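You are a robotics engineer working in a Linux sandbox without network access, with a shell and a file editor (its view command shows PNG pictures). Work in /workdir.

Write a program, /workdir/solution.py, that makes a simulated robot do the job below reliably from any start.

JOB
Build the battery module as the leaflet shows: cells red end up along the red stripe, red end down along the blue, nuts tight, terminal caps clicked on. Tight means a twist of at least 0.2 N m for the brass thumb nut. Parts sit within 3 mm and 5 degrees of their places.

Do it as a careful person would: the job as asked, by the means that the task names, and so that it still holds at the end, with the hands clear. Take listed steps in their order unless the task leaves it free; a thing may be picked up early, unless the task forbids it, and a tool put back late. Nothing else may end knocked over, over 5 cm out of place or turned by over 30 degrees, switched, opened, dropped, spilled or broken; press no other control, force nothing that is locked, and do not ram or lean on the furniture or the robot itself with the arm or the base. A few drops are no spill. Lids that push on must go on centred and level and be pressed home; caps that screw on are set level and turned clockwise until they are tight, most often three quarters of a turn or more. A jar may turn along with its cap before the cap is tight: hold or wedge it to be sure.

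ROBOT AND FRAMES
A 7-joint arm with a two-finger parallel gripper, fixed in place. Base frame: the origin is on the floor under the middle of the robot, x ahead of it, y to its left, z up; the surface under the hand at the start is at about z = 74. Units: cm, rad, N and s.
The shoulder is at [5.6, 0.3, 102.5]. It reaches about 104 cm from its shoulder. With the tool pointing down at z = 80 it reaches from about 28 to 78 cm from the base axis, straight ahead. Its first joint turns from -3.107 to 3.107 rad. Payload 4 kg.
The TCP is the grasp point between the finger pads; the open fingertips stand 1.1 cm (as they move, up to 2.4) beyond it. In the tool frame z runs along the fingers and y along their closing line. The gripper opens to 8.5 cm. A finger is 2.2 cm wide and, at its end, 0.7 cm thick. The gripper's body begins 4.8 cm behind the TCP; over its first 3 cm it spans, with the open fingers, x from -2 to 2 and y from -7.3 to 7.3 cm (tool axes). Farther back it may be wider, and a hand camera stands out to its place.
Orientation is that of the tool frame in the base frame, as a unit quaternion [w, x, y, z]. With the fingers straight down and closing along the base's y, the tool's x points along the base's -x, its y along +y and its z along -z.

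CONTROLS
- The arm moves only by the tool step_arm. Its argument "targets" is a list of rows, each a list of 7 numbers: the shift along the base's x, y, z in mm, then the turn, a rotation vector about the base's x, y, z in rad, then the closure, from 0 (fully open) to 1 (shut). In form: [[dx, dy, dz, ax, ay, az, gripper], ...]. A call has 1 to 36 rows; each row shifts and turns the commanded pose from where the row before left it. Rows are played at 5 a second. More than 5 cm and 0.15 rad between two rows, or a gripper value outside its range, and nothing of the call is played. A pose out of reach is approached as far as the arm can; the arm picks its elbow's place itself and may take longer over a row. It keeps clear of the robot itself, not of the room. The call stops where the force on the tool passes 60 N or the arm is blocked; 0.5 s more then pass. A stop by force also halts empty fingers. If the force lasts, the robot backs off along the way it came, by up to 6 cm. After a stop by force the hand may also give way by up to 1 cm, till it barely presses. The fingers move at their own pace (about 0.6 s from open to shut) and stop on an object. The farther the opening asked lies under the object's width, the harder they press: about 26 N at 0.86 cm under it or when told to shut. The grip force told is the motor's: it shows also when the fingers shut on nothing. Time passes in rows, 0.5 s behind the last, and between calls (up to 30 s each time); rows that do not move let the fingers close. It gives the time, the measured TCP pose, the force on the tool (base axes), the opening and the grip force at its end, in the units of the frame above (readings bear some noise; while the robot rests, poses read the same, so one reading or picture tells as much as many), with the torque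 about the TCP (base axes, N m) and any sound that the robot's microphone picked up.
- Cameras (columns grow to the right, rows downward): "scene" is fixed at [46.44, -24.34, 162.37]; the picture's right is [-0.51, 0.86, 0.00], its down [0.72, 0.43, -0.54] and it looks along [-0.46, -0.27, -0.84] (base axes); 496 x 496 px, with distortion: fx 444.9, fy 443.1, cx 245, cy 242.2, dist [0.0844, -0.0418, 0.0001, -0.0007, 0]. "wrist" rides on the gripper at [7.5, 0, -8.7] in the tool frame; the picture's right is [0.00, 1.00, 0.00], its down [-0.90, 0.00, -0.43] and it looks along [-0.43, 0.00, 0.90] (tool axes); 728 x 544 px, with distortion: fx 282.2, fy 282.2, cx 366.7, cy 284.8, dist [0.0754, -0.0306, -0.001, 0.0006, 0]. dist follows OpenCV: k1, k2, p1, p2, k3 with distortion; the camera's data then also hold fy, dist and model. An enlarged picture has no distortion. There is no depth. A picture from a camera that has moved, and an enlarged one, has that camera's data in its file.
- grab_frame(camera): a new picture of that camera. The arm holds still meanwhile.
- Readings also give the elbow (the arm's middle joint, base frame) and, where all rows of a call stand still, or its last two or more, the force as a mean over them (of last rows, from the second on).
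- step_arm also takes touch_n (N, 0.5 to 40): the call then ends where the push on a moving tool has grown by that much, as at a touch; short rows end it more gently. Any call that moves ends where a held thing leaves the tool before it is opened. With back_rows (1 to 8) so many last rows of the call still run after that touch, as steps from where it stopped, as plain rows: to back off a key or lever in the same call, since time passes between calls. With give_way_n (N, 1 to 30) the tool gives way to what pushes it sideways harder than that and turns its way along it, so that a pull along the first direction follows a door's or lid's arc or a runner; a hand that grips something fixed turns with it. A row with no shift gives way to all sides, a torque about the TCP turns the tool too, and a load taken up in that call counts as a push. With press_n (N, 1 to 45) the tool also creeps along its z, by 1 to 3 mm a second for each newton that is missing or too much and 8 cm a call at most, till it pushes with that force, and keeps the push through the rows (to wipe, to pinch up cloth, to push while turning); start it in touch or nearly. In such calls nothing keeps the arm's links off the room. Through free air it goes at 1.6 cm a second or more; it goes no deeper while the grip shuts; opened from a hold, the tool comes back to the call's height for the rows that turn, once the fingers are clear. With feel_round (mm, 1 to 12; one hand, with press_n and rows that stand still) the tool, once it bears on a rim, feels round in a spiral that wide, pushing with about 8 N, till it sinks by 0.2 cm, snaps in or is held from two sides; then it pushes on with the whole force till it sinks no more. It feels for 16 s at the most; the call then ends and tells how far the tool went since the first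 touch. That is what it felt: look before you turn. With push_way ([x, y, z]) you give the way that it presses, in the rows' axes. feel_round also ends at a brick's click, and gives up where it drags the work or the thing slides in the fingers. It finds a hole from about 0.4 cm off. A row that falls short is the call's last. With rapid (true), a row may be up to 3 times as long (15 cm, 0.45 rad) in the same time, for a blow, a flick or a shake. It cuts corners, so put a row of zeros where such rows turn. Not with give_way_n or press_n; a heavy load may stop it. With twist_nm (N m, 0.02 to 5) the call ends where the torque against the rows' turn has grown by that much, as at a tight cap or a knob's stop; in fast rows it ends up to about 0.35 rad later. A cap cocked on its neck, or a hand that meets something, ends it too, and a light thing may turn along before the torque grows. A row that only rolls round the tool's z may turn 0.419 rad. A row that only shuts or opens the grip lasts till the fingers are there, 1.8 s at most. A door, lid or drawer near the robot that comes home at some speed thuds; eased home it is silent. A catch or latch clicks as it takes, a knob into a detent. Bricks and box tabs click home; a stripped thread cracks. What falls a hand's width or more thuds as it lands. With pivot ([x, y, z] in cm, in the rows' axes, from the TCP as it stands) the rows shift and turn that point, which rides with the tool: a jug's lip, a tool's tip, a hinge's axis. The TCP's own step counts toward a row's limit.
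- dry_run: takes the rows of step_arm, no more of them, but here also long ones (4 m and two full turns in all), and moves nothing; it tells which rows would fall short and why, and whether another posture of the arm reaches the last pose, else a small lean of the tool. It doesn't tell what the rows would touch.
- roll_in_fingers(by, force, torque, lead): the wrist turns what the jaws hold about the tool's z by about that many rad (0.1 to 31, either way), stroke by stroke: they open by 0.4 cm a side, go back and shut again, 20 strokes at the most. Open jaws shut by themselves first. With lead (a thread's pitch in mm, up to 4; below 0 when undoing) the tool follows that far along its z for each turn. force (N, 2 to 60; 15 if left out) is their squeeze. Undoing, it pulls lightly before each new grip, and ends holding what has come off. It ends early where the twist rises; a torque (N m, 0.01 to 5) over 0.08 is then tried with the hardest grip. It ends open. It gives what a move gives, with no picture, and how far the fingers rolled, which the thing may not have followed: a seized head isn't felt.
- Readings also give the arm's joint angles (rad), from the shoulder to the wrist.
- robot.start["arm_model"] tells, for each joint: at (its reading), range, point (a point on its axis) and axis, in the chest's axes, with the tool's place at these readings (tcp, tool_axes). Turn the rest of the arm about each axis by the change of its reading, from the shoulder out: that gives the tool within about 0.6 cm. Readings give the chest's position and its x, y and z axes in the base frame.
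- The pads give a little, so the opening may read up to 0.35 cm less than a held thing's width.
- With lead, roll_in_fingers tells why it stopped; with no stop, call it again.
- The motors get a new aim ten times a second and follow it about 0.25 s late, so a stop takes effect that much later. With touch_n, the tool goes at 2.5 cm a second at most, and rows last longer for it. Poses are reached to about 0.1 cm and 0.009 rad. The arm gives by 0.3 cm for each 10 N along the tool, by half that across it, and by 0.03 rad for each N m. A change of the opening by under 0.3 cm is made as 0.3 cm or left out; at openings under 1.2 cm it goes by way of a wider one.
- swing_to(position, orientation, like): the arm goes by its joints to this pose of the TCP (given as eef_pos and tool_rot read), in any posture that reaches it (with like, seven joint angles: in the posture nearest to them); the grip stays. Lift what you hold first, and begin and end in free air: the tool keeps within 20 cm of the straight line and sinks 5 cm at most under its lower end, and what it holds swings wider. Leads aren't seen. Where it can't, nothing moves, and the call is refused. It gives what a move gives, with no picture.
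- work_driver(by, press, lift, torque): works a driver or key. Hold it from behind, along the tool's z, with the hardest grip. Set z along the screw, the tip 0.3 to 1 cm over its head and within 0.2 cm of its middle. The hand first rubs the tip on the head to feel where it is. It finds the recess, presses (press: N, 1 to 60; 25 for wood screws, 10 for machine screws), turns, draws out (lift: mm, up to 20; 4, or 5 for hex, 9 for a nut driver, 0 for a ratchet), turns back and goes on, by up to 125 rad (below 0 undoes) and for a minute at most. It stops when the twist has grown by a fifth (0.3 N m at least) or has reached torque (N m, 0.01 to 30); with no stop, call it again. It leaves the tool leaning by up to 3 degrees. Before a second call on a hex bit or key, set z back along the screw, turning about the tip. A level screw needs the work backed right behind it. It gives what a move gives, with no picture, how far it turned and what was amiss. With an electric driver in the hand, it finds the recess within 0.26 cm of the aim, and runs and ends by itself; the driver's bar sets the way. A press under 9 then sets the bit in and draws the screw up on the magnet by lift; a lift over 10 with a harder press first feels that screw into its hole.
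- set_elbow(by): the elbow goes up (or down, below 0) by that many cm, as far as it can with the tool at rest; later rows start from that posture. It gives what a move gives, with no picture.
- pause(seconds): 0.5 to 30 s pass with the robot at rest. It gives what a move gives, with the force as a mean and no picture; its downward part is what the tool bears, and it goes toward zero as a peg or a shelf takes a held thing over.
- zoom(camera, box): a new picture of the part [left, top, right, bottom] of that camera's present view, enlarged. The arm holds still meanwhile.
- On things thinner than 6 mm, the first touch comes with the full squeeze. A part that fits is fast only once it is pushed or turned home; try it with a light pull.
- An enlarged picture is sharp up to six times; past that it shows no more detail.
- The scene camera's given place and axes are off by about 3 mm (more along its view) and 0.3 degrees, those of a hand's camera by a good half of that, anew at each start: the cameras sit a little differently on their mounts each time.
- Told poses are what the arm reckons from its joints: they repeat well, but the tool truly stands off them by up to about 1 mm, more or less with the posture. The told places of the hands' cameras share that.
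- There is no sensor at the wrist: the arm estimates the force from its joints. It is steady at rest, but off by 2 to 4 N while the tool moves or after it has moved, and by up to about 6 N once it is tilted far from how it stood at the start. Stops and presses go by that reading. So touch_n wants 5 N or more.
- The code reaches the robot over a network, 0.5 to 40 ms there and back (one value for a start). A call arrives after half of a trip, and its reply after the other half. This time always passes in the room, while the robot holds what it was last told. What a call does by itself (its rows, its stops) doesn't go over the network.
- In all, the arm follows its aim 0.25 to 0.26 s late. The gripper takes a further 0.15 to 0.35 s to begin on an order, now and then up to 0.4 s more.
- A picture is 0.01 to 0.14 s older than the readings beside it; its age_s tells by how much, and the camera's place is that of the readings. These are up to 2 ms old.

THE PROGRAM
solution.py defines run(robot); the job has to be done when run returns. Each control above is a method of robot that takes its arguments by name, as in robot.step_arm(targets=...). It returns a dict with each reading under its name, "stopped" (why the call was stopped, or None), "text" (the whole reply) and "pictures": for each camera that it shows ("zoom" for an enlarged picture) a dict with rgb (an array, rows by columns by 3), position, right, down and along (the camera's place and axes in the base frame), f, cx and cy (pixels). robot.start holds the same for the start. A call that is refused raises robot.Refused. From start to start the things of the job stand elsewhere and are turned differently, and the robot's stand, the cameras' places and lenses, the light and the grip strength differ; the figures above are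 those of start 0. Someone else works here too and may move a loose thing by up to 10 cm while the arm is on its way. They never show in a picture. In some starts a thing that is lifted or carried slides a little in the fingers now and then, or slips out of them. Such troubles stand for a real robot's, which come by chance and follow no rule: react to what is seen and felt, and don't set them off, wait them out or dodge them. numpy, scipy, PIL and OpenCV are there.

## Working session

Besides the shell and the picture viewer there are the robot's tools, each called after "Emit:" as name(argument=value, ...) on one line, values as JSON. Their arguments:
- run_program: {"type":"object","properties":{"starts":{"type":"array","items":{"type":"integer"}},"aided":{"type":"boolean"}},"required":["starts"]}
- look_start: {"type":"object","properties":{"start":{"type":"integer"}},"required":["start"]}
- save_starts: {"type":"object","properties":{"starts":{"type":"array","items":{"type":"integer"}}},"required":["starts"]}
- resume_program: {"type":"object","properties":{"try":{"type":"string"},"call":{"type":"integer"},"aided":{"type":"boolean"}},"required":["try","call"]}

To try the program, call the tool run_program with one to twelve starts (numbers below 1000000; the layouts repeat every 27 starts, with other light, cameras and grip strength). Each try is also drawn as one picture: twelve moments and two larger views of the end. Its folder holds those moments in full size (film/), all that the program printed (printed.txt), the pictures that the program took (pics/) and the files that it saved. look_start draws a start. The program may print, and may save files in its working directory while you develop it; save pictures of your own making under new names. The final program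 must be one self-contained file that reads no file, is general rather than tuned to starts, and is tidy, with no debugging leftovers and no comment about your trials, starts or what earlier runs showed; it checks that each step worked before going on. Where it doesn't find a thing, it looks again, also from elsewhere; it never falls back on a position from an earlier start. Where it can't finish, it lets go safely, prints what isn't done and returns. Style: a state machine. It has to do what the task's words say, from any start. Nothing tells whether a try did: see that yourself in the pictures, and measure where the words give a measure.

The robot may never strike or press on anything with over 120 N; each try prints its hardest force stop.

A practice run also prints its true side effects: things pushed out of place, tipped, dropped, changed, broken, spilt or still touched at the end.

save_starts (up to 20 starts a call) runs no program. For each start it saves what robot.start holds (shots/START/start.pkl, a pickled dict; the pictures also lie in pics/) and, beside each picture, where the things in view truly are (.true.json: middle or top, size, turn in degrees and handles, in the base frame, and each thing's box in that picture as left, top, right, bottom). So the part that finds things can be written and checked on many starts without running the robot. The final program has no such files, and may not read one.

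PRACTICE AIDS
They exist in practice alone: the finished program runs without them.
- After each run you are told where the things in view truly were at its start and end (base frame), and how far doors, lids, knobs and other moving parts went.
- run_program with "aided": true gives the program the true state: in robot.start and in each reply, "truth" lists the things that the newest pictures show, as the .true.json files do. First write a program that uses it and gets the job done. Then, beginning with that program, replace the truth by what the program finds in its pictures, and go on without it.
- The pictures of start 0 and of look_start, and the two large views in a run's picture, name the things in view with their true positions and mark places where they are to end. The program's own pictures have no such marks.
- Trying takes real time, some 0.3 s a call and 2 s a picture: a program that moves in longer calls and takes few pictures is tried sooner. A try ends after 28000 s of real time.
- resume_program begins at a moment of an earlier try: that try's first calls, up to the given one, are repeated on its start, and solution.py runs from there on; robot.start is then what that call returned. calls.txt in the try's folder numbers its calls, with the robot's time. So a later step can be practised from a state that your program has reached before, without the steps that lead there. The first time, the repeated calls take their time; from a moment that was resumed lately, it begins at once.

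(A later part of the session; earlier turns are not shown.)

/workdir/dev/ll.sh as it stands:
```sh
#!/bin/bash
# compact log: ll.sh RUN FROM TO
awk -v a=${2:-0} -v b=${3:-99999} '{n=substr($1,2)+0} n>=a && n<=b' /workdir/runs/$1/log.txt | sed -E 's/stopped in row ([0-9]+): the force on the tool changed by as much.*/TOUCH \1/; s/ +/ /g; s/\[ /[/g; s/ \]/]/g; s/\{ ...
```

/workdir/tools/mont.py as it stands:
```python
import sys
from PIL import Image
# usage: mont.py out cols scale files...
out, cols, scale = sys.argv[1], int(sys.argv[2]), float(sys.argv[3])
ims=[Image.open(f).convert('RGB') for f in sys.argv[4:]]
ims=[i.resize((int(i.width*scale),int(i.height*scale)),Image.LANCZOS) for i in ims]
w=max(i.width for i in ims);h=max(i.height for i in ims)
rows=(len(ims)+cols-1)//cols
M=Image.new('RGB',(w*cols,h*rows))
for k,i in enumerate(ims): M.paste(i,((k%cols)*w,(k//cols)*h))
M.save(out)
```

Emit:
run_program(starts=[391,397,318,386,330,329,402,394,373,319,360,322])

```text
start 391: the program ran to its end; ended at 1135 s after 451 calls; force stops 0; side effects: none; picture: runs/033_start391/film.png
truly, at the start (base frame, cm): module base middle [56.2, -52.7, 79.0], turned -111.0 degrees; cooling plate middle [77.6, -39.9, 75.3], turned 11.0 degrees; upper cell frame middle [37.8, -65.6, 76.8], turned -170.0 degrees; clamp plate middle [39.5, -75.0, 75.6], turned -170.0 degrees; round battery cell middle [58.4, -26.3, 77.6], turned -140.0 degrees; round battery cell middle [55.7, -28.7, 77.6], turned -140.0 degrees; round battery cell middle [52.9, -31.0, 77.6], turned -140.0 degrees; round battery cell middle [42.5, -38.1, 77.2], turned -123.0 degrees; round battery cell middle [61.5, -30.0, 77.6], turned -140.0 degrees; round battery cell middle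 [58.8, -32.3, 77.6], turned -140.0 degrees; round battery cell middle [56.0, -34.6, 77.6], turned -140.0 degrees; round battery cell middle [53.3, -37.0, 77.6], turned -140.0 degrees; nickel bus bar middle [22.9, -48.8, 75.3], turned 102.0 degrees; copper bus bar middle [27.1, -61.1, 75.3], turned -127.0 degrees; red terminal cap middle [41.7, -47.3, 74.8], turned 75.0 degrees; black terminal cap middle [37.8, -50.3, 74.8], turned -137.0 degrees
truly, at the end (base frame, cm): module base middle [48.0, -48.6, 79.0], turned -162.0 degrees; upper cell frame middle [48.0, -48.6, 82.6], turned -162.0 degrees; clamp plate middle [48.1, -48.6, 82.7], turned -162.0 degrees; round battery cell middle [48.7, -46.5, 78.7], turned -163.0 degrees; round battery cell middle [51.2, -45.7, 78.7], turned -132.0 degrees; round battery cell middle [49.8, -49.9, 78.7], turned -132.0 degrees; round battery cell middle [52.3, -49.1, 78.7], turned 83.0 degrees; round battery cell middle [47.3, -50.7, 78.7], turned -132.0 degrees; round battery cell middle [46.2, -47.3, 78.7], turned -102.0 degrees; round battery cell middle [43.8, -48.1, 78.7], turned -163.0 degrees; round battery cell middle [44.9, -51.5, 78.7], turned -162.0 degrees; nickel bus bar middle [47.5, -46.9, 83.3], turned -162.0 degrees; copper bus bar middle [48.6, -50.3, 83.3], turned -162.0 degrees; red terminal cap middle [45.0, -47.7, 84.4], turned 137.0 degrees; black terminal cap middle [51.1, -49.5, 84.3], turned -135.0 degrees; brass thumb nut middle [40.8, -50.9, 83.8], turned -98.0 degrees
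[452] The module is built.

start 397: the program ran to its end; ended at 1054 s after 408 calls; force stops 0; side effects: none; picture: runs/033_start397/film.png
truly, at the start (base frame, cm): module base middle [66.0, -6.1, 79.0], turned -2.0 degrees; cooling plate middle [45.5, 9.0, 75.3], turned 121.0 degrees; upper cell frame middle [43.7, -12.9, 75.6], turned -88.0 degrees; clamp plate middle [71.7, -30.3, 75.6], turned -91.0 degrees; round battery cell middle [65.6, 19.2, 77.6], turned -64.0 degrees; round battery cell middle [67.2, 16.0, 77.6], turned -64.0 degrees; round battery cell middle [68.8, 12.7, 77.6], turned -64.0 degrees; round battery cell middle [55.0, 6.6, 77.2], turned 150.0 degrees; round battery cell middle [69.9, 21.3, 77.6], turned -64.0 degrees; round battery cell middle [71.5, 18.1, 77.6], turned -64.0 degrees; round battery cell middle [73.1, 14.8, 77.6], turned -64.0 degrees; round battery cell middle [74.7, 11.6, 77.6], turned -64.0 degrees; nickel bus bar middle [49.8, -26.6, 75.3], turned 154.0 degrees; copper bus bar middle [51.8, -43.8, 75.3], turned 140.0 degrees; red terminal cap middle [51.4, -20.4, 74.8], turned -119.0 degrees; black terminal cap middle [46.3, -32.7, 74.8], turned -10.0 degrees
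truly, at the end (base frame, cm): module base middle [66.0, -6.0, 79.0], turned -2.0 degrees; cooling plate middle [66.0, -6.1, 78.9], turned -2.0 degrees; upper cell frame middle [66.0, -6.1, 82.6], turned 178.0 degrees; clamp plate middle [66.0, -6.1, 82.7], turned -2.0 degrees; round battery cell middle [62.1, -7.7, 78.7], turned -17.0 degrees; round battery cell middle [64.6, -7.8, 78.7], turned -62.0 degrees; round battery cell middle [67.3, -7.9, 78.7], turned -2.0 degrees; round battery cell middle [69.9, -8.0, 78.7], turned -62.0 degrees; nickel bus bar middle [66.0, -7.9, 83.3], turned -2.0 degrees; copper bus bar middle [66.1, -4.3, 83.3], turned -2.0 degrees; red terminal cap middle [68.5, -8.0, 84.4], turned -91.0 degrees; black terminal cap middle [63.5, -4.2, 84.3], turned -12.0 degrees; brass thumb nut middle [73.6, -6.3, 83.8], turned -104.0 degrees; brass thumb nut middle [58.4, -5.8, 83.8], turned 94.0 degrees; graded cell holder middle [70.1, 15.4, 75.2], turned -64.0 degrees; battery module leaflet middle [90.7, -16.4, 87.3], turned -84.0 degrees
[409] The module is built.

start 318: the program ran to its end; ended at 1200 s after 484 calls; force stops 0; side effects: none; picture: runs/033_start318/film.png
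truly, at the start (base frame, cm): module base middle [4.3, -67.1, 79.0], turned -86.0 degrees; cooling plate middle [18.8, -69.6, 75.3], turned -152.0 degrees; upper cell frame middle [-18.3, -57.3, 76.3], turned -52.0 degrees; clamp plate middle [-19.6, -71.2, 75.6], turned 176.0 degrees; round battery cell middle [41.0, -62.8, 77.6], turned 161.0 degrees; round battery cell middle [37.6, -61.6, 77.6], turned 161.0 degrees; round battery cell middle [34.2, -60.4, 77.6], turned 161.0 degrees; round battery cell middle [14.5, -57.4, 77.2], turned -21.0 degrees; round battery cell middle [39.4, -67.3, 77.6], turned 161.0 degrees; round battery cell middle [36.0, -66.1, 77.6], turned 161.0 degrees; round battery cell middle [32.6, -64.9, 77.6], turned 161.0 degrees; round battery cell middle [29.2, -63.7, 77.6], turned 161.0 degrees; nickel bus bar middle [14.1, -44.3, 75.3], turned 78.0 degrees; copper bus bar middle [6.0, -36.6, 75.3], turned -92.0 degrees; red terminal cap middle [-5.5, -42.6, 74.8], turned -60.0 degrees; black terminal cap middle [7.2, -51.5, 74.8], turned -171.0 degrees
truly, at the end (base frame, cm): module base middle [0.8, -61.5, 79.0], turned -86.0 degrees; upper cell frame middle [0.8, -61.5, 82.6], turned -86.0 degrees; clamp plate middle [0.8, -61.5, 82.7], turned -86.0 degrees; round battery cell middle [2.5, -60.1, 78.7], turned 126.0 degrees; round battery cell middle [2.8, -65.3, 78.7], turned -154.0 degrees; round battery cell middle [2.7, -62.7, 78.7], turned 124.0 degrees; round battery cell middle [2.3, -57.5, 78.7], turned 94.0 degrees; copper bus bar middle [2.6, -61.4, 83.3], turned -86.0 degrees; red terminal cap middle [-0.8, -64.2, 84.4], turned -10.0 degrees; black terminal cap middle [2.4, -58.8, 84.3], turned -122.0 degrees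; brass thumb nut middle [0.3, -53.9, 83.8], turned -176.0 degrees; brass thumb nut middle [1.3, -69.1, 83.8], turned -153.0 degrees; plate rest middle [-19.2, -66.3, 74.6], turned 176.0 degrees; battery module leaflet middle [16.4, -89.4, 87.3], turned -178.0 degrees; graded cell holder middle [35.1, -63.2, 75.2], turned 161.0 degrees
[200] Setback in bring: stopped in row 13: the held thing left the tool; the commanded pose is now the measured one
[323] Setback in bring: stopped in row 9: the held thing left the tool; the commanded pose is now the measured one
[485] The module is built.

start 386: the program ran to its end; ended at 1068 s after 408 calls; force stops 0; side effects: none; picture: runs/033_start386/film.png
truly, at the start (base frame, cm): module base middle [53.2, -12.2, 79.0], turned 74.0 degrees; cooling plate middle [78.1, -37.0, 75.3], turned 42.0 degrees; upper cell frame middle [47.4, -49.9, 75.6], turned 109.0 degrees; clamp plate middle [37.6, -65.4, 75.6], turned -138.0 degrees; round battery cell middle [62.6, -24.7, 77.6], turned -131.0 degrees; round battery cell middle [60.2, -27.4, 77.6], turned -131.0 degrees; round battery cell middle [57.9, -30.1, 77.6], turned -131.0 degrees; round battery cell middle [60.5, -42.8, 77.2], turned 77.0 degrees; round battery cell middle [66.2, -27.8, 77.6], turned -131.0 degrees; round battery cell middle [63.9, -30.6, 77.6], turned -131.0 degrees; round battery cell middle [61.5, -33.3, 77.6], turned -131.0 degrees; round battery cell middle [59.1, -36.0, 77.6], turned -131.0 degrees; nickel bus bar middle [33.9, -36.9, 75.3], turned 134.0 degrees; copper bus bar middle [46.4, -33.8, 75.3], turned 47.0 degrees; red terminal cap middle [22.5, -50.2, 74.8], turned 148.0 degrees; black terminal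 cap middle [41.3, -48.1, 74.8], turned -116.0 degrees
truly, at the end (base frame, cm): module base middle [53.2, -12.2, 79.0], turned 75.0 degrees; upper cell frame middle [53.2, -12.2, 82.6], turned 75.0 degrees; clamp plate middle [53.2, -12.2, 82.7], turned 75.0 degrees; round battery cell middle [53.9, -16.4, 78.7], turned -112.0 degrees; copper bus bar middle [51.5, -11.7, 83.3], turned 74.0 degrees; red terminal cap middle [55.7, -10.2, 84.3], turned -92.0 degrees; black terminal cap middle [50.8, -14.2, 84.3], turned -101.0 degrees; brass thumb nut middle [55.2, -4.8, 83.8], turned 156.0 degrees; brass thumb nut middle [51.2, -19.5, 83.8], turned -79.0 degrees; graded cell holder middle [60.9, -30.3, 75.2], turned -131.0 degrees
[409] The module is built.

start 330: the program ran to its end; ended at 1142 s after 454 calls; force stops 0; side effects: none; picture: runs/033_start330/film.png
truly, at the start (base frame, cm): module base middle [53.1, -47.5, 79.0], turned 55.0 degrees; cooling plate middle [42.9, -22.8, 75.3], turned -144.0 degrees; upper cell frame middle [34.3, -63.3, 76.8], turned -139.0 degrees; clamp plate middle [40.5, -70.5, 75.6], turned -139.0 degrees; round battery cell middle [63.0, -21.6, 77.6], turned -132.0 degrees; round battery cell middle [60.6, -24.2, 77.6], turned -132.0 degrees; round battery cell middle [58.2, -26.9, 77.6], turned -132.0 degrees; round battery cell middle [49.5, -27.9, 77.2], turned 4.0 degrees; round battery cell middle [66.6, -24.8, 77.6], turned -132.0 degrees; round battery cell middle [64.2, -27.4, 77.6], turned -132.0 degrees; round battery cell middle [61.8, -30.1, 77.6], turned -132.0 degrees; round battery cell middle [59.4, -32.8, 77.6], turned -132.0 degrees; nickel bus bar middle [29.4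, -37.2, 75.3], turned 69.0 degrees; copper bus bar middle [25.2, -55.7, 75.3], turned 165.0 degrees; red terminal cap middle [37.0, -44.9, 74.8], turned -152.0 degrees; black terminal cap middle [38.1, -38.0, 74.8], turned -32.0 degrees
truly, at the end (base frame, cm): module base middle [52.1, -46.5, 79.0], turned 55.0 degrees; upper cell frame middle [52.2, -46.5, 82.6], turned -125.0 degrees; clamp plate middle [52.2, -46.5, 82.7], turned -125.0 degrees; round battery cell middle [51.4, -50.7, 78.7], turned 175.0 degrees; round battery cell middle [51.4, -44.4, 78.7], turned -155.0 degrees; round battery cell middle [48.4, -48.6, 78.7], turned -174.0 degrees; round battery cell middle [49.9, -46.5, 78.7], turned -157.0 degrees; round battery cell middle [52.9, -42.3, 78.7], turned -125.0 degrees; copper bus bar middle [50.7, -45.5, 83.3], turned 55.0 degrees; red terminal cap middle [55.1, -45.4, 84.4], turned -97.0 degrees; black terminal cap middle [49.2, -47.6, 84.3], turned -22.0 degrees; brass thumb nut middle [56.5, -40.3, 83.8], turned -80.0 degrees; brass thumb nut middle [47.8, -52.7, 83.8], turned 87.0 degrees; plate rest middle [37.2, -66.7, 74.6], turned -139.0 degrees; graded cell holder middle [61.2, -27.2, 75.2], turned -132.0 degrees; battery module leaflet middle [76.3, -57.9, 87.3], turned -142.0 degrees
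[76] Setback in take: stopped in row 4: the held thing left the tool; the commanded pose is now the measured one
[142] Setback in set_down: stopped in row 5: the held thing left the tool; the commanded pose is now the measured one
[455] The module is built.

start 329: the program ran to its end; ended at 1074 s after 405 calls; force stops 0; side effects: none; picture: runs/033_start329/film.png
truly, at the start (base frame, cm): module base middle [66.7, -9.9, 79.0], turned -171.0 degrees; cooling plate middle [70.8, 22.3, 75.3], turned -63.0 degrees; upper cell frame middle [64.3, -36.2, 76.8], turned -82.0 degrees; clamp plate middle [74.2, -35.0, 75.6], turned -99.0 degrees; round battery cell middle [63.4, 12.6, 77.6], turned -106.0 degrees; round battery cell middle [62.5, 9.1, 77.6], turned -106.0 degrees; round battery cell middle [61.5, 5.7, 77.6], turned -106.0 degrees; round battery cell middle [42.0, 12.4, 77.2], turned -74.0 degrees; round battery cell middle [68.1, 11.3, 77.6], turned -106.0 degrees; round battery cell middle [67.1, 7.8, 77.6], turned -106.0 degrees; round battery cell middle [66.1, 4.4, 77.6], turned -106.0 degrees; round battery cell middle [65.1, 0.9, 77.6], turned -106.0 degrees; nickel bus bar middle [45.5, -17.8, 75.3], turned 9.0 degrees; copper bus bar middle [53.8, -29.2, 75.3], turned -96.0 degrees; red terminal cap middle [43.2, -26.0, 74.8], turned -162.0 degrees; black terminal cap middle [49.8, -4.8, 74.8], turned -86.0 degrees
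truly, at the end (base frame, cm): module base middle [66.7, -9.9, 79.0], turned -171.0 degrees; upper cell frame middle [66.7, -9.9, 82.6], turned -171.0 degrees; clamp plate middle [66.7, -9.9, 82.7], turned 10.0 degrees; round battery cell middle [68.2, -11.5, 78.7], turned -141.0 degrees; round battery cell middle [70.8, -11.0, 78.7], turned -142.0 degrees; round battery cell middle [65.7, -11.9, 78.7], turned -140.0 degrees; round battery cell middle [63.1, -12.3, 78.7], turned -171.0 degrees; nickel bus bar middle [66.4, -8.1, 83.3], turned -170.0 degrees; copper bus bar middle [67.0, -11.7, 83.3], turned -171.0 degrees; red terminal cap middle [63.8, -8.5, 84.4], turned -78.0 degrees; black terminal cap middle [69.6, -11.2, 84.3], turned -107.0 degrees; brass thumb nut middle [59.2, -11.2, 83.8], turned -38.0 degrees; brass thumb nut middle [74.2, -8.7, 83.8], turned 149.0 degrees; graded cell holder middle [64.3, 6.7, 75.2], turned -106.0 degrees; battery module leaflet middle [93.2, -0.3, 87.3], turned -91.0 degrees; plate rest middle [69.3, -34.2, 74.6], turned -99.0 degrees
[406] The module is built.

start 402: the program ran to its end; ended at 1076 s after 416 calls; force stops 0; side effects: none; picture: runs/033_start402/film.png
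truly, at the start (base frame, cm): module base middle [47.2, -55.6, 79.0], turned -63.0 degrees; cooling plate middle [67.9, -39.5, 75.3], turned 32.0 degrees; upper cell frame middle [21.3, -71.2, 76.6], turned -128.0 degrees; clamp plate middle [35.2, -72.6, 75.6], turned -133.0 degrees; round battery cell middle [61.2, -20.6, 77.6], turned -140.0 degrees; round battery cell middle [58.5, -22.9, 77.6], turned -140.0 degrees; round battery cell middle [55.7, -25.2, 77.6], turned -140.0 degrees; round battery cell middle [56.6, -41.0, 77.2], turned -152.0 degrees; round battery cell middle [64.3, -24.3, 77.6], turned -140.0 degrees; round battery cell middle [61.5, -26.6, 77.6], turned -140.0 degrees; round battery cell middle [58.8, -28.9, 77.6], turned -140.0 degrees; round battery cell middle [56.0, -31.2, 77.6], turned -140.0 degrees; nickel bus bar middle [10.7, -47.3, 75.3], turned 138.0 degrees; copper bus bar middle [27.7, -34.4, 75.3], turned 110.0 degrees; red terminal cap middle [21.7, -41.6, 74.8], turned 107.0 degrees; black terminal cap middle [28.5, -49.2, 74.8], turned -89.0 degrees
truly, at the end (base frame, cm): module base middle [41.4, -50.7, 79.0], turned -63.0 degrees; cooling plate middle [41.4, -50.7, 78.9], turned -63.0 degrees; upper cell frame middle [41.4, -50.7, 82.6], turned -63.0 degrees; clamp plate middle [41.4, -50.7, 82.7], turned -63.0 degrees; round battery cell middle [38.0, -48.0, 78.7], turned 117.0 degrees; round battery cell middle [39.2, -50.4, 78.7], turned -138.0 degrees; round battery cell middle [40.4, -52.6, 78.7], turned 117.0 degrees; round battery cell middle [41.6, -55.0, 78.7], turned -138.0 degrees; nickel bus bar middle [39.7, -51.5, 83.3], turned -63.0 degrees; copper bus bar middle [42.9, -49.8, 83.3], turned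 -63.0 degrees; red terminal cap middle [40.9, -53.8, 84.3], turned 164.0 degrees; black terminal cap middle [41.7, -47.5, 84.3], turned -32.0 degrees; brass thumb nut middle [44.9, -57.4, 83.8], turned -89.0 degrees; brass thumb nut middle [37.9, -43.9, 83.8], turned -134.0 degrees; plate rest middle [31.5, -69.2, 74.6], turned -133.0 degrees; graded cell holder middle [58.6, -25.9, 75.2], turned -140.0 degrees
[417] The module is built.

start 394: the program ran to its end; ended at 1130 s after 438 calls; force stops 0; side effects: none; picture: runs/033_start394/film.png
truly, at the start (base frame, cm): module base middle [49.8, -49.5, 79.0], turned 55.0 degrees; cooling plate middle [30.7, -25.0, 75.3], turned -146.0 degrees; upper cell frame middle [26.1, -61.2, 76.8], turned -132.0 degrees; clamp plate middle [33.1, -67.6, 75.6], turned -132.0 degrees; round battery cell middle [55.4, -21.2, 77.6], turned -136.0 degrees; round battery cell middle [52.8, -23.7, 77.6], turned -136.0 degrees; round battery cell middle [50.2, -26.2, 77.6], turned -136.0 degrees; round battery cell middle [36.7, -31.1, 77.2], turned 65.0 degrees; round battery cell middle [58.7, -24.6, 77.6], turned -136.0 degrees; round battery cell middle [56.1, -27.1, 77.6], turned -136.0 degrees; round battery cell middle [53.5, -29.6, 77.6], turned -136.0 degrees; round battery cell middle [50.9, -32.1, 77.6], turned -136.0 degrees; nickel bus bar middle [21.6, -42.6, 75.3], turned 107.0 degrees; copper bus bar middle [8.6, -45.8, 75.3], turned -178.0 degrees; red terminal cap middle [26.3, -51.5, 74.8], turned 60.0 degrees; black terminal cap middle [45.7, -39.4, 74.8], turned -115.0 degrees
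truly, at the end (base frame, cm): module base middle [49.3, -49.1, 79.0], turned 50.0 degrees; upper cell frame middle [49.3, -49.1, 82.6], turned -131.0 degrees; clamp plate middle [49.3, -49.2, 82.7], turned -130.0 degrees; round battery cell middle [48.1, -53.3, 78.7], turned 169.0 degrees; round battery cell middle [49.8, -51.3, 78.7], turned -131.0 degrees; round battery cell middle [47.1, -48.9, 78.7], turned -160.0 degrees; round battery cell middle [45.4, -50.9, 78.7], turned 109.0 degrees; round battery cell middle [48.8, -47.0, 78.7], turned -160.0 degrees; round battery cell middle [50.5, -45.0, 78.7], turned -131.0 degrees; copper bus bar middle [47.9, -48.0, 83.3], turned 49.0 degrees; red terminal cap middle [52.4, -48.4, 84.4], turned 109.0 degrees; black terminal cap middle [46.2, -50.0, 84.3], turned -65.0 degrees; brass thumb nut middle [54.2, -43.4, 83.8], turned -92.0 degrees; brass thumb nut middle [44.3, -54.9, 83.8], turned 82.0 degrees; battery module leaflet middle [57.7, -73.9, 87.3], turned -129.0 degrees; plate rest middle [29.4, -64.2, 74.6], turned -132.0 degrees
[439] The module is built.

start 373: the program ran to its end; ended at 1295 s after 501 calls; force stops 0; side effects: none; picture: runs/033_start373/film.png
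truly, at the start (base frame, cm): module base middle [35.7, -2.4, 79.0], turned 90.0 degrees; cooling plate middle [72.3, 8.0, 75.3], turned 125.0 degrees; upper cell frame middle [65.4, -22.7, 76.8], turned -87.0 degrees; clamp plate middle [74.9, -22.1, 75.6], turned -87.0 degrees; round battery cell middle [59.0, 28.4, 77.6], turned -115.0 degrees; round battery cell middle [57.5, 25.1, 77.6], turned -115.0 degrees; round battery cell middle [56.0, 21.9, 77.6], turned -115.0 degrees; round battery cell middle [46.9, 17.9, 77.2], turned -99.0 degrees; round battery cell middle [63.3, 26.4, 77.6], turned -115.0 degrees; round battery cell middle [61.8, 23.1, 77.6], turned -115.0 degrees; round battery cell middle [60.3, 19.9, 77.6], turned -115.0 degrees; round battery cell middle [58.8, 16.6, 77.6], turned -115.0 degrees; nickel bus bar middle [64.6, -7.6, 75.3], turned -2.0 degrees; copper bus bar middle [53.1, -14.2, 75.3], turned 89.0 degrees; red terminal cap middle [67.3, -3.4, 74.8], turned -57.0 degrees; black terminal cap middle [47.7, -8.3, 74.8], turned -100.0 degrees
truly, at the end (base frame, cm): module base middle [35.7, -2.4, 79.0], turned 90.0 degrees; upper cell frame middle [35.8, -2.4, 82.6], turned -90.0 degrees; clamp plate middle [35.8, -2.4, 82.7], turned -90.0 degrees; round battery cell middle [37.6, -6.3, 78.7], turned -180.0 degrees; round battery cell middle [37.6, -1.1, 78.7], turned -164.0 degrees; nickel bus bar middle [37.6, -2.4, 83.3], turned 90.0 degrees; copper bus bar middle [34.0, -2.4, 83.3], turned 90.0 degrees; red terminal cap middle [37.6, 0.2, 84.3], turned 33.0 degrees; black terminal cap middle [34.0, -5.0, 84.3], turned -115.0 degrees; brass thumb nut middle [35.8, -10.0, 83.8], turned 87.0 degrees; brass thumb nut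 middle [35.7, 5.2, 83.8], turned -40.0 degrees; graded cell holder middle [58.9, 22.5, 75.2], turned -115.0 degrees; plate rest middle [70.0, -22.4, 74.6], turned -87.0 degrees
[24] Setback in bring: stopped in row 12: the held thing left the tool; the commanded pose is now the measured one
[296] Setback in bring: stopped in row 15: the held thing left the tool; the commanded pose is now the measured one
[319] Setback in drag: no grip was found for the clamp plate
[325] Setback in drag: no grip was found for the clamp plate
[330] Setback in drag: no grip was found for the clamp plate
[336] Setback in drag: no grip was found for the clamp plate
[342] Setback in drag: no grip was found for the clamp plate
[502] The module is built.

start 319: the program ran to its end; ended at 1085 s after 405 calls; force stops 0; side effects: none; picture: runs/033_start319/film.png
truly, at the start (base frame, cm): module base middle [35.7, -2.4, 79.0], turned 90.0 degrees; cooling plate middle [72.3, 7.9, 75.3], turned 125.0 degrees; upper cell frame middle [65.4, -22.7, 76.8], turned -87.0 degrees; clamp plate middle [74.9, -22.2, 75.6], turned -87.0 degrees; round battery cell middle [59.0, 28.4, 77.6], turned -115.0 degrees; round battery cell middle [57.5, 25.1, 77.6], turned -115.0 degrees; round battery cell middle [56.0, 21.8, 77.6], turned -115.0 degrees; round battery cell middle [46.9, 17.9, 77.2], turned -99.0 degrees; round battery cell middle [63.4, 26.4, 77.6], turned -115.0 degrees; round battery cell middle [61.9, 23.1, 77.6], turned -115.0 degrees; round battery cell middle [60.3, 19.8, 77.6], turned -115.0 degrees; round battery cell middle [58.8, 16.6, 77.6], turned -115.0 degrees; nickel bus bar middle [64.6, -7.6, 75.3], turned -2.0 degrees; copper bus bar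 middle [53.1, -14.2, 75.3], turned 89.0 degrees; red terminal cap middle [67.3, -3.4, 74.8], turned -57.0 degrees; black terminal cap middle [47.7, -8.3, 74.8], turned -100.0 degrees
truly, at the end (base frame, cm): module base middle [35.7, -2.4, 79.0], turned 90.0 degrees; upper cell frame middle [35.7, -2.4, 82.6], turned -90.0 degrees; clamp plate middle [35.7, -2.4, 82.7], turned -90.0 degrees; round battery cell middle [37.5, -3.7, 78.7], turned 90.0 degrees; round battery cell middle [37.5, -6.3, 78.7], turned -179.0 degrees; round battery cell middle [37.5, -1.1, 78.7], turned -165.0 degrees; round battery cell middle [37.5, 1.5, 78.7], turned -104.0 degrees; copper bus bar middle [33.9, -2.4, 83.3], turned 90.0 degrees; red terminal cap middle [37.5, 0.2, 84.4], turned 31.0 degrees; black terminal cap middle [34.0, -5.0, 84.3], turned -115.0 degrees; brass thumb nut middle [35.7, -10.0, 83.8], turned 90.0 degrees; brass thumb nut middle [35.7, 5.2, 83.8], turned 10.0 degrees; graded cell holder middle [58.9, 22.5, 75.2], turned -115.0 degrees; plate rest middle [69.9, -22.4, 74.6], turned -87.0 degrees
[406] The module is built.

start 360: the program ran to its end; ended at 1044 s after 412 calls; force stops 0; side effects: none; picture: runs/033_start360/film.png
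truly, at the start (base frame, cm): module base middle [0.2, -62.3, 79.0], turned 144.0 degrees; cooling plate middle [23.9, -67.1, 75.3], turned -6.0 degrees; upper cell frame middle [-27.2, -53.1, 75.6], turned 130.0 degrees; clamp plate middle [-21.6, -70.4, 75.6], turned -177.0 degrees; round battery cell middle [26.4, -54.2, 77.6], turned -180.0 degrees; round battery cell middle [19.6, -43.3, 77.2], turned -55.0 degrees; round battery cell middle [19.2, -54.3, 77.6], turned -180.0 degrees; round battery cell middle [-0.6, -40.0, 77.2], turned -83.0 degrees; round battery cell middle [26.4, -59.0, 77.6], turned -180.0 degrees; round battery cell middle [22.8, -59.0, 77.6], turned -180.0 degrees; round battery cell middle [19.2, -59.1, 77.6], turned -180.0 degrees; round battery cell middle [15.6, -59.1, 77.6], turned -180.0 degrees; nickel bus bar middle [5.6, -34.7, 75.3], turned -17.0 degrees; copper bus bar middle [-1.9, -49.7, 75.3], turned 178.0 degrees; red terminal cap middle [-14.9, -33.3, 74.8], turned -73.0 degrees; black terminal cap middle [-28.9, -41.4, 74.8], turned -74.0 degrees
truly, at the end (base frame, cm): module base middle [0.2, -62.3, 79.0], turned 143.0 degrees; upper cell frame middle [0.2, -62.3, 82.6], turned 144.0 degrees; clamp plate middle [0.2, -62.3, 82.7], turned -37.0 degrees; round battery cell middle [2.3, -66.1, 78.7], turned -127.0 degrees; round battery cell middle [-4.0, -61.5, 78.7], turned -156.0 degrees; round battery cell middle [-1.9, -58.5, 78.7], turned -74.0 degrees; round battery cell middle [0.2, -64.6, 78.7], turned 174.0 degrees; round battery cell middle [-1.9, -63.0, 78.7], turned 144.0 degrees; nickel bus bar middle [1.3, -60.9, 83.3], turned 144.0 degrees; copper bus bar middle [-0.8, -63.8, 83.3], turned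 144.0 degrees; red terminal cap middle [-0.8, -59.4, 84.4], turned -34.0 degrees; black terminal cap middle [1.3, -65.3, 84.3], turned -64.0 degrees; brass thumb nut middle [-5.9, -57.8, 83.8], turned 18.0 degrees; brass thumb nut middle [6.3, -66.9, 83.8], turned 157.0 degrees; battery module leaflet middle [9.2, -85.9, 87.3], turned -179.0 degrees; graded cell holder middle [21.0, -56.6, 75.2], turned -180.0 degrees
[413] The module is built.

start 322: the program ran to its end; ended at 1061 s after 414 calls; force stops 0; side effects: none; picture: runs/033_start322/film.png
truly, at the start (base frame, cm): module base middle [66.3, -4.7, 79.0], turned -158.0 degrees; cooling plate middle [49.9, 19.9, 75.3], turned 109.0 degrees; upper cell frame middle [61.5, -27.2, 76.8], turned -99.0 degrees; clamp plate middle [70.9, -28.8, 75.6], turned -99.0 degrees; round battery cell middle [65.0, 22.8, 77.6], turned -120.0 degrees; round battery cell middle [63.2, 19.7, 77.6], turned -120.0 degrees; round battery cell middle [61.4, 16.6, 77.6], turned -120.0 degrees; round battery cell middle [59.6, 13.5, 77.6], turned -120.0 degrees; round battery cell middle [69.2, 20.4, 77.6], turned -120.0 degrees; round battery cell middle [67.4, 17.3, 77.6], turned -120.0 degrees; round battery cell middle [65.5, 14.2, 77.6], turned -120.0 degrees; round battery cell middle [63.7, 11.1, 77.6], turned -120.0 degrees; nickel bus bar middle [40.9, -22.2, 75.3], turned 53.0 degrees; copper bus bar middle [45.4, 4.0, 75.3], turned -39.0 degrees; red terminal cap middle [44.7, -8.2, 74.8], turned -95.0 degrees; black terminal cap middle [53.4, -37.1, 74.8], turned -6.0 degrees
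truly, at the end (base frame, cm): module base middle [66.2, -4.7, 79.0], turned -158.0 degrees; upper cell frame middle [66.2, -4.7, 82.6], turned -157.0 degrees; clamp plate middle [66.2, -4.7, 82.7], turned -158.0 degrees; round battery cell middle [65.7, -6.8, 78.7], turned -128.0 degrees; round battery cell middle [63.3, -7.8, 78.7], turned -128.0 degrees; round battery cell middle [70.5, -4.9, 78.7], turned 162.0 degrees; round battery cell middle [68.1, -5.9, 78.7], turned -128.0 degrees; nickel bus bar middle [65.5, -3.0, 83.3], turned -157.0 degrees; copper bus bar middle [67.0, -6.3, 83.3], turned -158.0 degrees; red terminal cap middle [63.1, -4.0, 84.4], turned -43.0 degrees; black terminal cap middle [69.4, -5.3, 84.3], turned 0.0 degrees; brass thumb nut middle [73.3, -1.8, 83.8], turned -48.0 degrees; brass thumb nut middle [59.2, -7.6, 83.8], turned -45.0 degrees; battery module leaflet middle [90.1, -1.8, 87.3], turned -90.0 degrees; graded cell holder middle [64.4, 17.0, 75.2], turned -120.0 degrees; plate rest middle [66.0, -28.0, 74.6], turned -99.0 degrees
[415] The module is built.
```

```bash
cd /workdir; ls runs/033_start373 | grep -v '^v0\|snap' ; ls runs/033_start373/film runs/033_start373/pics | head -30; W=230 dev/ll.sh 033_start373 285 362 | grep -v "^\[[0-9]* [0-9]*s\] [0-9]*r " | cut -c1-230 | head -90
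```

```text
calls.txt
film
film.png
log.txt
pics
printed.txt
solution.py
state.pkl
runs/033_start373/film:
00_0s.png
01_42s.png
02_83s.png
03_124s.png
04_180s.png
05_261s.png
06_361s.png
07_496s.png
08_698s.png
09_888s.png
10_1126s.png
11_1295s.png

runs/033_start373/pics:
000_scene.json
000_scene.png
000_wrist.json
000_wrist.png
005_wrist.json
005_wrist.png
008_wrist.json
008_wrist.png
011_wrist.json
011_wrist.png
012_zoom.json
012_zoom.png
014_wrist.json
014_wrist.png
015_zoom.json
[285 515s] STATE verify nickel bus bar
[288 518s] update 288 0.7s
[288 518s] fit 288 module sup 0.81 sh 0.95 d [-0.001 -0.001 -0.002] r [-0. 0. 0.] at [35.939 -2.281 73.998]
[288 518s] fit 288 bar sup 0.92 sh 1.00 d [0.016 0.005 -0.019] r [-0.004 -0.006 0.001] at [37.756 -2.28 81.979]
[288 518s] STATE choose clamp plate
[288 518s] STATE choose_grip clamp plate
[288 518s] STATE approach clamp plate
[290 524s] update 290 0.6s
[290 524s] STATE approach clamp plate
[290 524s] STATE take clamp plate
[290 524s] plan clamp mounts cost 2.61 w 5.4 open 6.8 z [0.01 -0.1 -1.] way [0. 0. 1.] c [0. 0. 0.45]
[293 528s] fit 293 clamp sup 0.99 sh 1.00 d [-0.005 0.025 0.035] r [-0.002 -0.003 -0.001] at [75.112 -22.133 75.193]
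[295 531s] STATE bring clamp plate
[296 534s] PRINT Setback in bring: stopped in row 15: the held thing left the tool; the commanded pose is now the measured one
[296 534s] STATE recover clamp plate
[299 536s] update 299 3.0s gone [] new ['clamp[43.3 -4.4]'] missing {} clamp[43.3 -4.4 75.1]?z[0.17 -0. 0.99]m2.31
[299 536s] STATE choose clamp plate
[299 536s] STATE examine clamp plate
[301 544s] update 301 3.0s clamp[43.4 -4.4 75.1]?z[0.18 0. 0.98]m2.35
[302 544s] pinpoint 302 6.4s clamp ['[43.34 -4.43 75.14] askew False z[0.19 0. 0.98] x[-0.14 0.99 0.03] merit 2.37 sup 0.98']
[302 544s] STATE choose clamp plate
[302 544s] STATE choose_grip clamp plate
[302 544s] STATE rake clamp plate
[302 544s] STATE make_room clamp plate
[302 544s] STATE approach clamp plate
[304 556s] update 304 0.5s
[304 556s] STATE approach clamp plate
[306 559s] update 306 0.5s
[306 559s] STATE approach clamp plate
[306 559s] STATE take clamp plate
[306 559s] plan black cap to [46. -24. 74.] side [-0. -0. -1.] cost 8.30 w 1.5 open 2.9 z [-0.32 -0. -0.95] way [0. 0. 1.] c [0. 0. 0.9]
[309 564s] fit 309 black cap sup 0.86 sh 1.00 d [-0.045 -0.041 -0.] r [0. 0. 0.] at [47.848 -8.311 74.]
[311 566s] STATE set_down clamp plate
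[311 566s] plan black cap to [46. -24. 74.] side [-0. -0. -1.] cost 8.30 w 1.5 open 2.9 z [-0.32 -0. -0.95] way [0. 0. 1.] c [0. 0. 0.9]
[313 569s] fit 313 black cap sup 0.89 sh 0.87 d [-0.006 -0.063 -0.027] r [0. -0. -0.] at [46.025 -23.977 78.527]
[313 569s] fit 313 black cap sup 0.89 sh 0.89 d [-0.206 -0.058 0.1] r [0. -0.024 0.] at [45.804 -23.979 78.4]
[313 569s] update 313 0.8s
[319 578s] update 319 0.8s
[319 578s] STATE choose clamp plate
[319 578s] STATE choose_grip clamp plate
[319 578s] STATE rake clamp plate
[319 578s] STATE make_room clamp plate
[319 578s] STATE drag clamp plate
[319 578s] PRINT Setback in drag: no grip was found for the clamp plate
[319 578s] STATE recover clamp plate
[322 584s] update 322 0.4s clamp[43.3 -4.4 75.1]?z[0.19 0. 0.98]m2.37
[322 584s] STATE choose clamp plate
[322 584s] STATE examine clamp plate
[324 587s] update 324 0.7s clamp[43.3 -4.4 75.1]?z[0.19 0. 0.98]m2.38
[325 587s] pinpoint 325 5.1s clamp ['[43.3 -4.41 75.11] askew False z[0.18 -0. 0.98] x[-0.14 0.99 0.03] merit 2.32 sup 0.93']
[325 587s] STATE choose clamp plate
[325 587s] STATE choose_grip clamp plate
[325 587s] STATE rake clamp plate
[325 587s] STATE make_room clamp plate
[325 587s] STATE drag clamp plate
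[325 587s] PRINT Setback in drag: no grip was found for the clamp plate
[325 587s] STATE recover clamp plate
[327 597s] update 327 0.7s clamp[43.3 -4.4 75.1]?z[0.18 -0. 0.98]m2.38
[327 597s] STATE choose clamp plate
[327 597s] STATE examine clamp plate
[329 602s] update 329 0.4s clamp[43.3 -4.4 75.1]?z[0.18 -0. 0.98]m2.38
[330 602s] pinpoint 330 4.9s clamp ['[43.29 -4.55 75.09] askew False z[0.19 0. 0.98] x[-0.13 0.99 0.02] merit 2.29 sup 0.91']
[330 602s] STATE choose clamp plate
[330 602s] STATE choose_grip clamp plate
[330 602s] STATE rake clamp plate
[330 602s] STATE make_room clamp plate
[330 602s] STATE drag clamp plate
[330 602s] PRINT Setback in drag: no grip was found for the clamp plate
[330 602s] STATE recover clamp plate
[332 612s] update 332 0.4s clamp[43.3 -4.5 75.1]?z[0.19 0. 0.98]m2.35
[332 612s] STATE choose clamp plate
[332 612s] STATE examine clamp plate
[335 623s] update 335 0.7s clamp[43.3 -4.5 75.1]?z[0.19 0. 0.98]m2.35
[336 623s] pinpoint 336 5.8s clamp ['[43.3 -4.27 75.17] askew False z[0.14 -0. 0.99] x[-0.14 0.99 0.03] merit 2.13 sup 0.76']
[336 623s] STATE choose clamp plate
[336 623s] STATE choose_grip clamp plate
[336 623s] STATE rake clamp plate
[336 623s] STATE make_room clamp plate
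[336 623s] STATE drag clamp plate
[336 623s] PRINT Setback in drag: no grip was found for the clamp plate
[336 623s] STATE recover clamp plate
[339 635s] update 339 0.7s clamp[43.3 -4.3 75.2]?z[0.14 -0. 0.99]m2.35
[339 635s] STATE choose clamp plate
[339 635s] STATE examine clamp plate
[341 641s] update 341 0.8s clamp[43.3 -4.3 75.2]?z[0.14 -0. 0.99]m2.38
[342 641s] pinpoint 342 5.7s clamp ['[43.31 -4.42 75.11] askew False z[0.17 -0. 0.98] x[-0.14 0.99 0.03] merit 2.39 sup 1.00']
[342 641s] STATE choose clamp plate
[342 641s] STATE choose_grip clamp plate
[342 641s] STATE rake clamp plate
[342 641s] STATE make_room clamp plate
```

View /workdir/runs/033_start373/film.png

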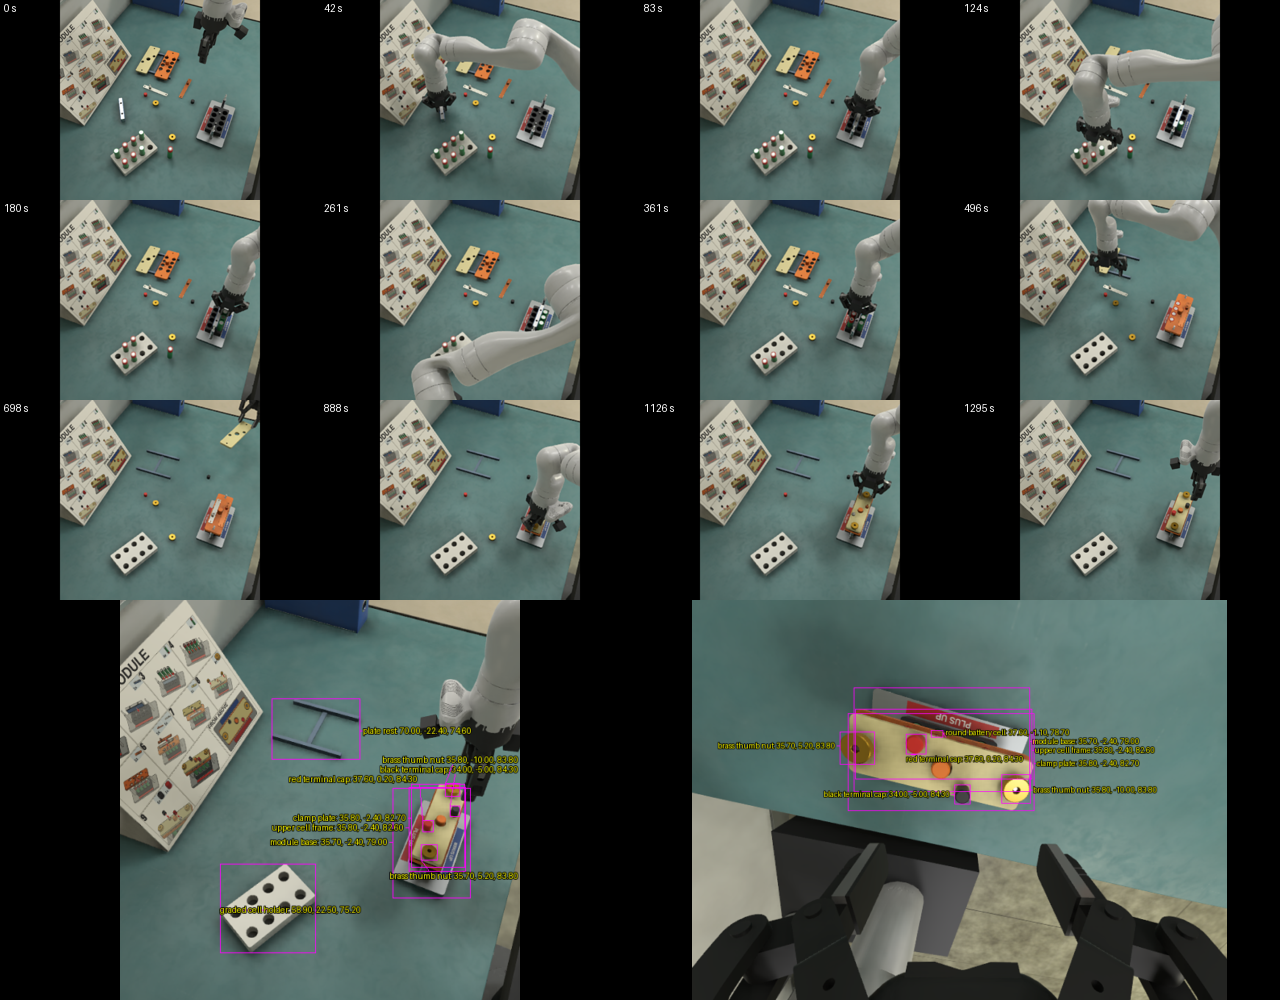

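```bash
cd /workdir && W=230 dev/ll.sh 033_start373 342 385 | grep -v "^\[[0-9]* [0-9]*s\] [0-9]*r " | cut -c1-200 | head -50; python tools/mont.py out/m.png 2 0.9 runs/033_start373/v0301.jpg runs/033_start373/v0330.jpg; cat dev/t_plan.py; ls runs/033_start373/snap03*
```

```text
[342 641s] pinpoint 342 5.7s clamp ['[43.31 -4.42 75.11] askew False z[0.17 -0. 0.98] x[-0.14 0.99 0.03] merit 2.39 sup 1.00']
[342 641s] STATE choose clamp plate
[342 641s] STATE choose_grip clamp plate
[342 641s] STATE rake clamp plate
[342 641s] STATE make_room clamp plate
[342 641s] STATE drag clamp plate
[342 641s] PRINT Setback in drag: no grip was found for the clamp plate
[342 641s] STATE recover clamp plate
[344 652s] update 344 0.9s clamp[43.3 -4.4 75.1]?z[0.17 -0. 0.98]m2.39
[344 652s] STATE choose clamp plate
[344 652s] STATE examine clamp plate
[346 660s] update 346 0.7s clamp[43.3 -4.4 75.1]?z[0.17 -0. 0.98]m2.39
[347 660s] pinpoint 347 5.4s clamp ['[43.31 -4.44 75.05] askew True z[0.19 0. 0.98] x[0.14 -0.99 -0.02] merit 2.10 sup 0.98']
[347 660s] STATE choose clamp plate
[347 660s] STATE choose_grip clamp plate
[347 660s] STATE approach clamp plate
[349 675s] update 349 0.6s clamp[43.3 -4.4 75.1]Az[0.19 0. 0.98]m2.38
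[349 675s] STATE approach clamp plate
[349 675s] STATE take clamp plate
[349 675s] plan clamp to [41. -38. 74.] side [-0. -0. -1.] cost 11.80 w 5.4 open 6.8 z [-0.24 0.55 -0.8] way [0. 0. 1.] c [7.53 0. 0.61]
[352 682s] fit 352 clamp sup 0.92 sh 1.00 d [0.046 -0.029 0.047] r [0.002 0.002 -0.003] at [43.178 -4.41 74.63]
[352 682s] fit 352 clamp sup 0.40 sh 1.00 d [0.02 0.086 -0.057] r [0.012 0.017 0.006] at [43.796 -6.744 75.163]
[352 682s] fit 352 clamp sup 0.40 sh 1.00 d [0.143 0.119 0.009] r [-0.001 0.012 0.017] at [43.904 -6.869 75.247]
[352 682s] fit 352 clamp sup 0.91 sh 1.00 d [-0.091 0.453 -0.108] r [-0.001 -0.001 0.] at [43.199 -4.529 74.659]
[355 686s] STATE set_down clamp plate
[355 686s] plan clamp to [41. -38. 74.] side [-0. -0. -1.] cost 11.80 w 5.4 open 6.8 z [-0.24 0.55 -0.8] way [0. 0. 1.] c [7.53 0. 0.61]
[358 699s] fit 358 clamp sup 0.87 sh 0.99 d [-0.009 -0.044 -0.091] r [0.004 0.016 -0.01] at [40.952 -37.99 78.394]
[358 699s] fit 358 clamp sup 0.88 sh 0.99 d [-0.227 -0.037 -0.01] r [0.003 0.011 -0.009] at [41.015 -37.778 78.349]
[358 699s] update 358 0.6s
[364 708s] update 364 2.9s clamp[41.1 -37.8 74.3]?z[-0. 0. 1.]m2.42
[364 708s] STATE choose clamp plate
[364 708s] STATE examine clamp plate
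[366 714s] update 366 2.6s clamp[41.1 -37.8 74.3]?z[0.01 -0.01 1.]m2.42
[367 714s] pinpoint 367 5.7s clamp ['[41.05 -37.83 74.34] askew False z[0. -0. 1.] x[0.3 0.95 0.] merit 2.36 sup 0.94']
[367 714s] STATE choose clamp plate
[367 714s] STATE choose_grip clamp plate
[367 714s] STATE approach clamp plate
[369 724s] update 369 0.5s
[369 724s] STATE approach clamp plate
[369 724s] STATE take clamp plate
[369 724s] plan clamp mounts cost 1.26 w 5.4 open 6.8 z [-0. 0. -1.] way [0. 0. 1.] c [0. 0. 0.45]
[372 728s] fit 372 clamp sup 0.99 sh 1.00 d [0.031 -0.048 0.023] r [-0.005 -0.005 -0.] at [41.078 -37.878 73.964]
[374 731s] STATE bring clamp plate
[376 735s] fit 376 clamp sup 0.94 sh 0.98 d [-0.012 -0.061 -0.019] r [0.006 -0.003 -0.001] at [36.024 -2.404 85.733]
[376 735s] fit 376 clamp sup 0.94 sh 0.98 d [-0.017 -0.061 -0.015] r [0.008 -0.003 -0.001] at [36.025 -2.399 85.73]
[376 735s] update 376 0.5s
[376 735s] STATE align clamp plate
[379 738s] fit 379 clamp sup 0.94 sh 1.00 d [-0.007 0.023 0.024] r [0.002 -0.003 0.001] at [35.861 -2.325 85.079]
[379 738s] fit 379 clamp sup 0.94 sh 1.00 d [-0.008 0.023 0.024] r [0.003 -0.003 0.001] at [35.862 -2.324 85.078]
[379 738s] fit 379 module sup 0.00 sh 0.00 d [0. -0. 0.] r [0. 0. 0.] at [35.949 -2.39 74.]
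import sys; sys.path.insert(0,'/workdir/dev')
from t_snap import *
for a in sys.argv[1:]:
    j=replay.job(S,'/workdir/runs/'+a); print(a,j.step.label); t=time.time(); p=j.best_plan(); show(p,t)
    if p is None:
        t=time.time(); d=j.planner.dragging(max(j.suitable(),key=lambda t:t.askew)); print('   drag',d and (d[0][:3,3],d[0][:3,2],d[1]),time.time()-t)
runs/033_start373/snap0302.pkl
runs/033_start373/snap0319.pkl
runs/033_start373/snap0322.pkl
runs/033_start373/snap0325.pkl
runs/033_start373/snap0327.pkl
runs/033_start373/snap0330.pkl
runs/033_start373/snap0332.pkl
runs/033_start373/snap0336.pkl
runs/033_start373/snap0339.pkl
runs/033_start373/snap0342.pkl
runs/033_start373/snap0344.pkl
runs/033_start373/snap0347.pkl
runs/033_start373/snap0364.pkl
runs/033_start373/snap0367.pkl
runs/033_start373/snap0388.pkl
```

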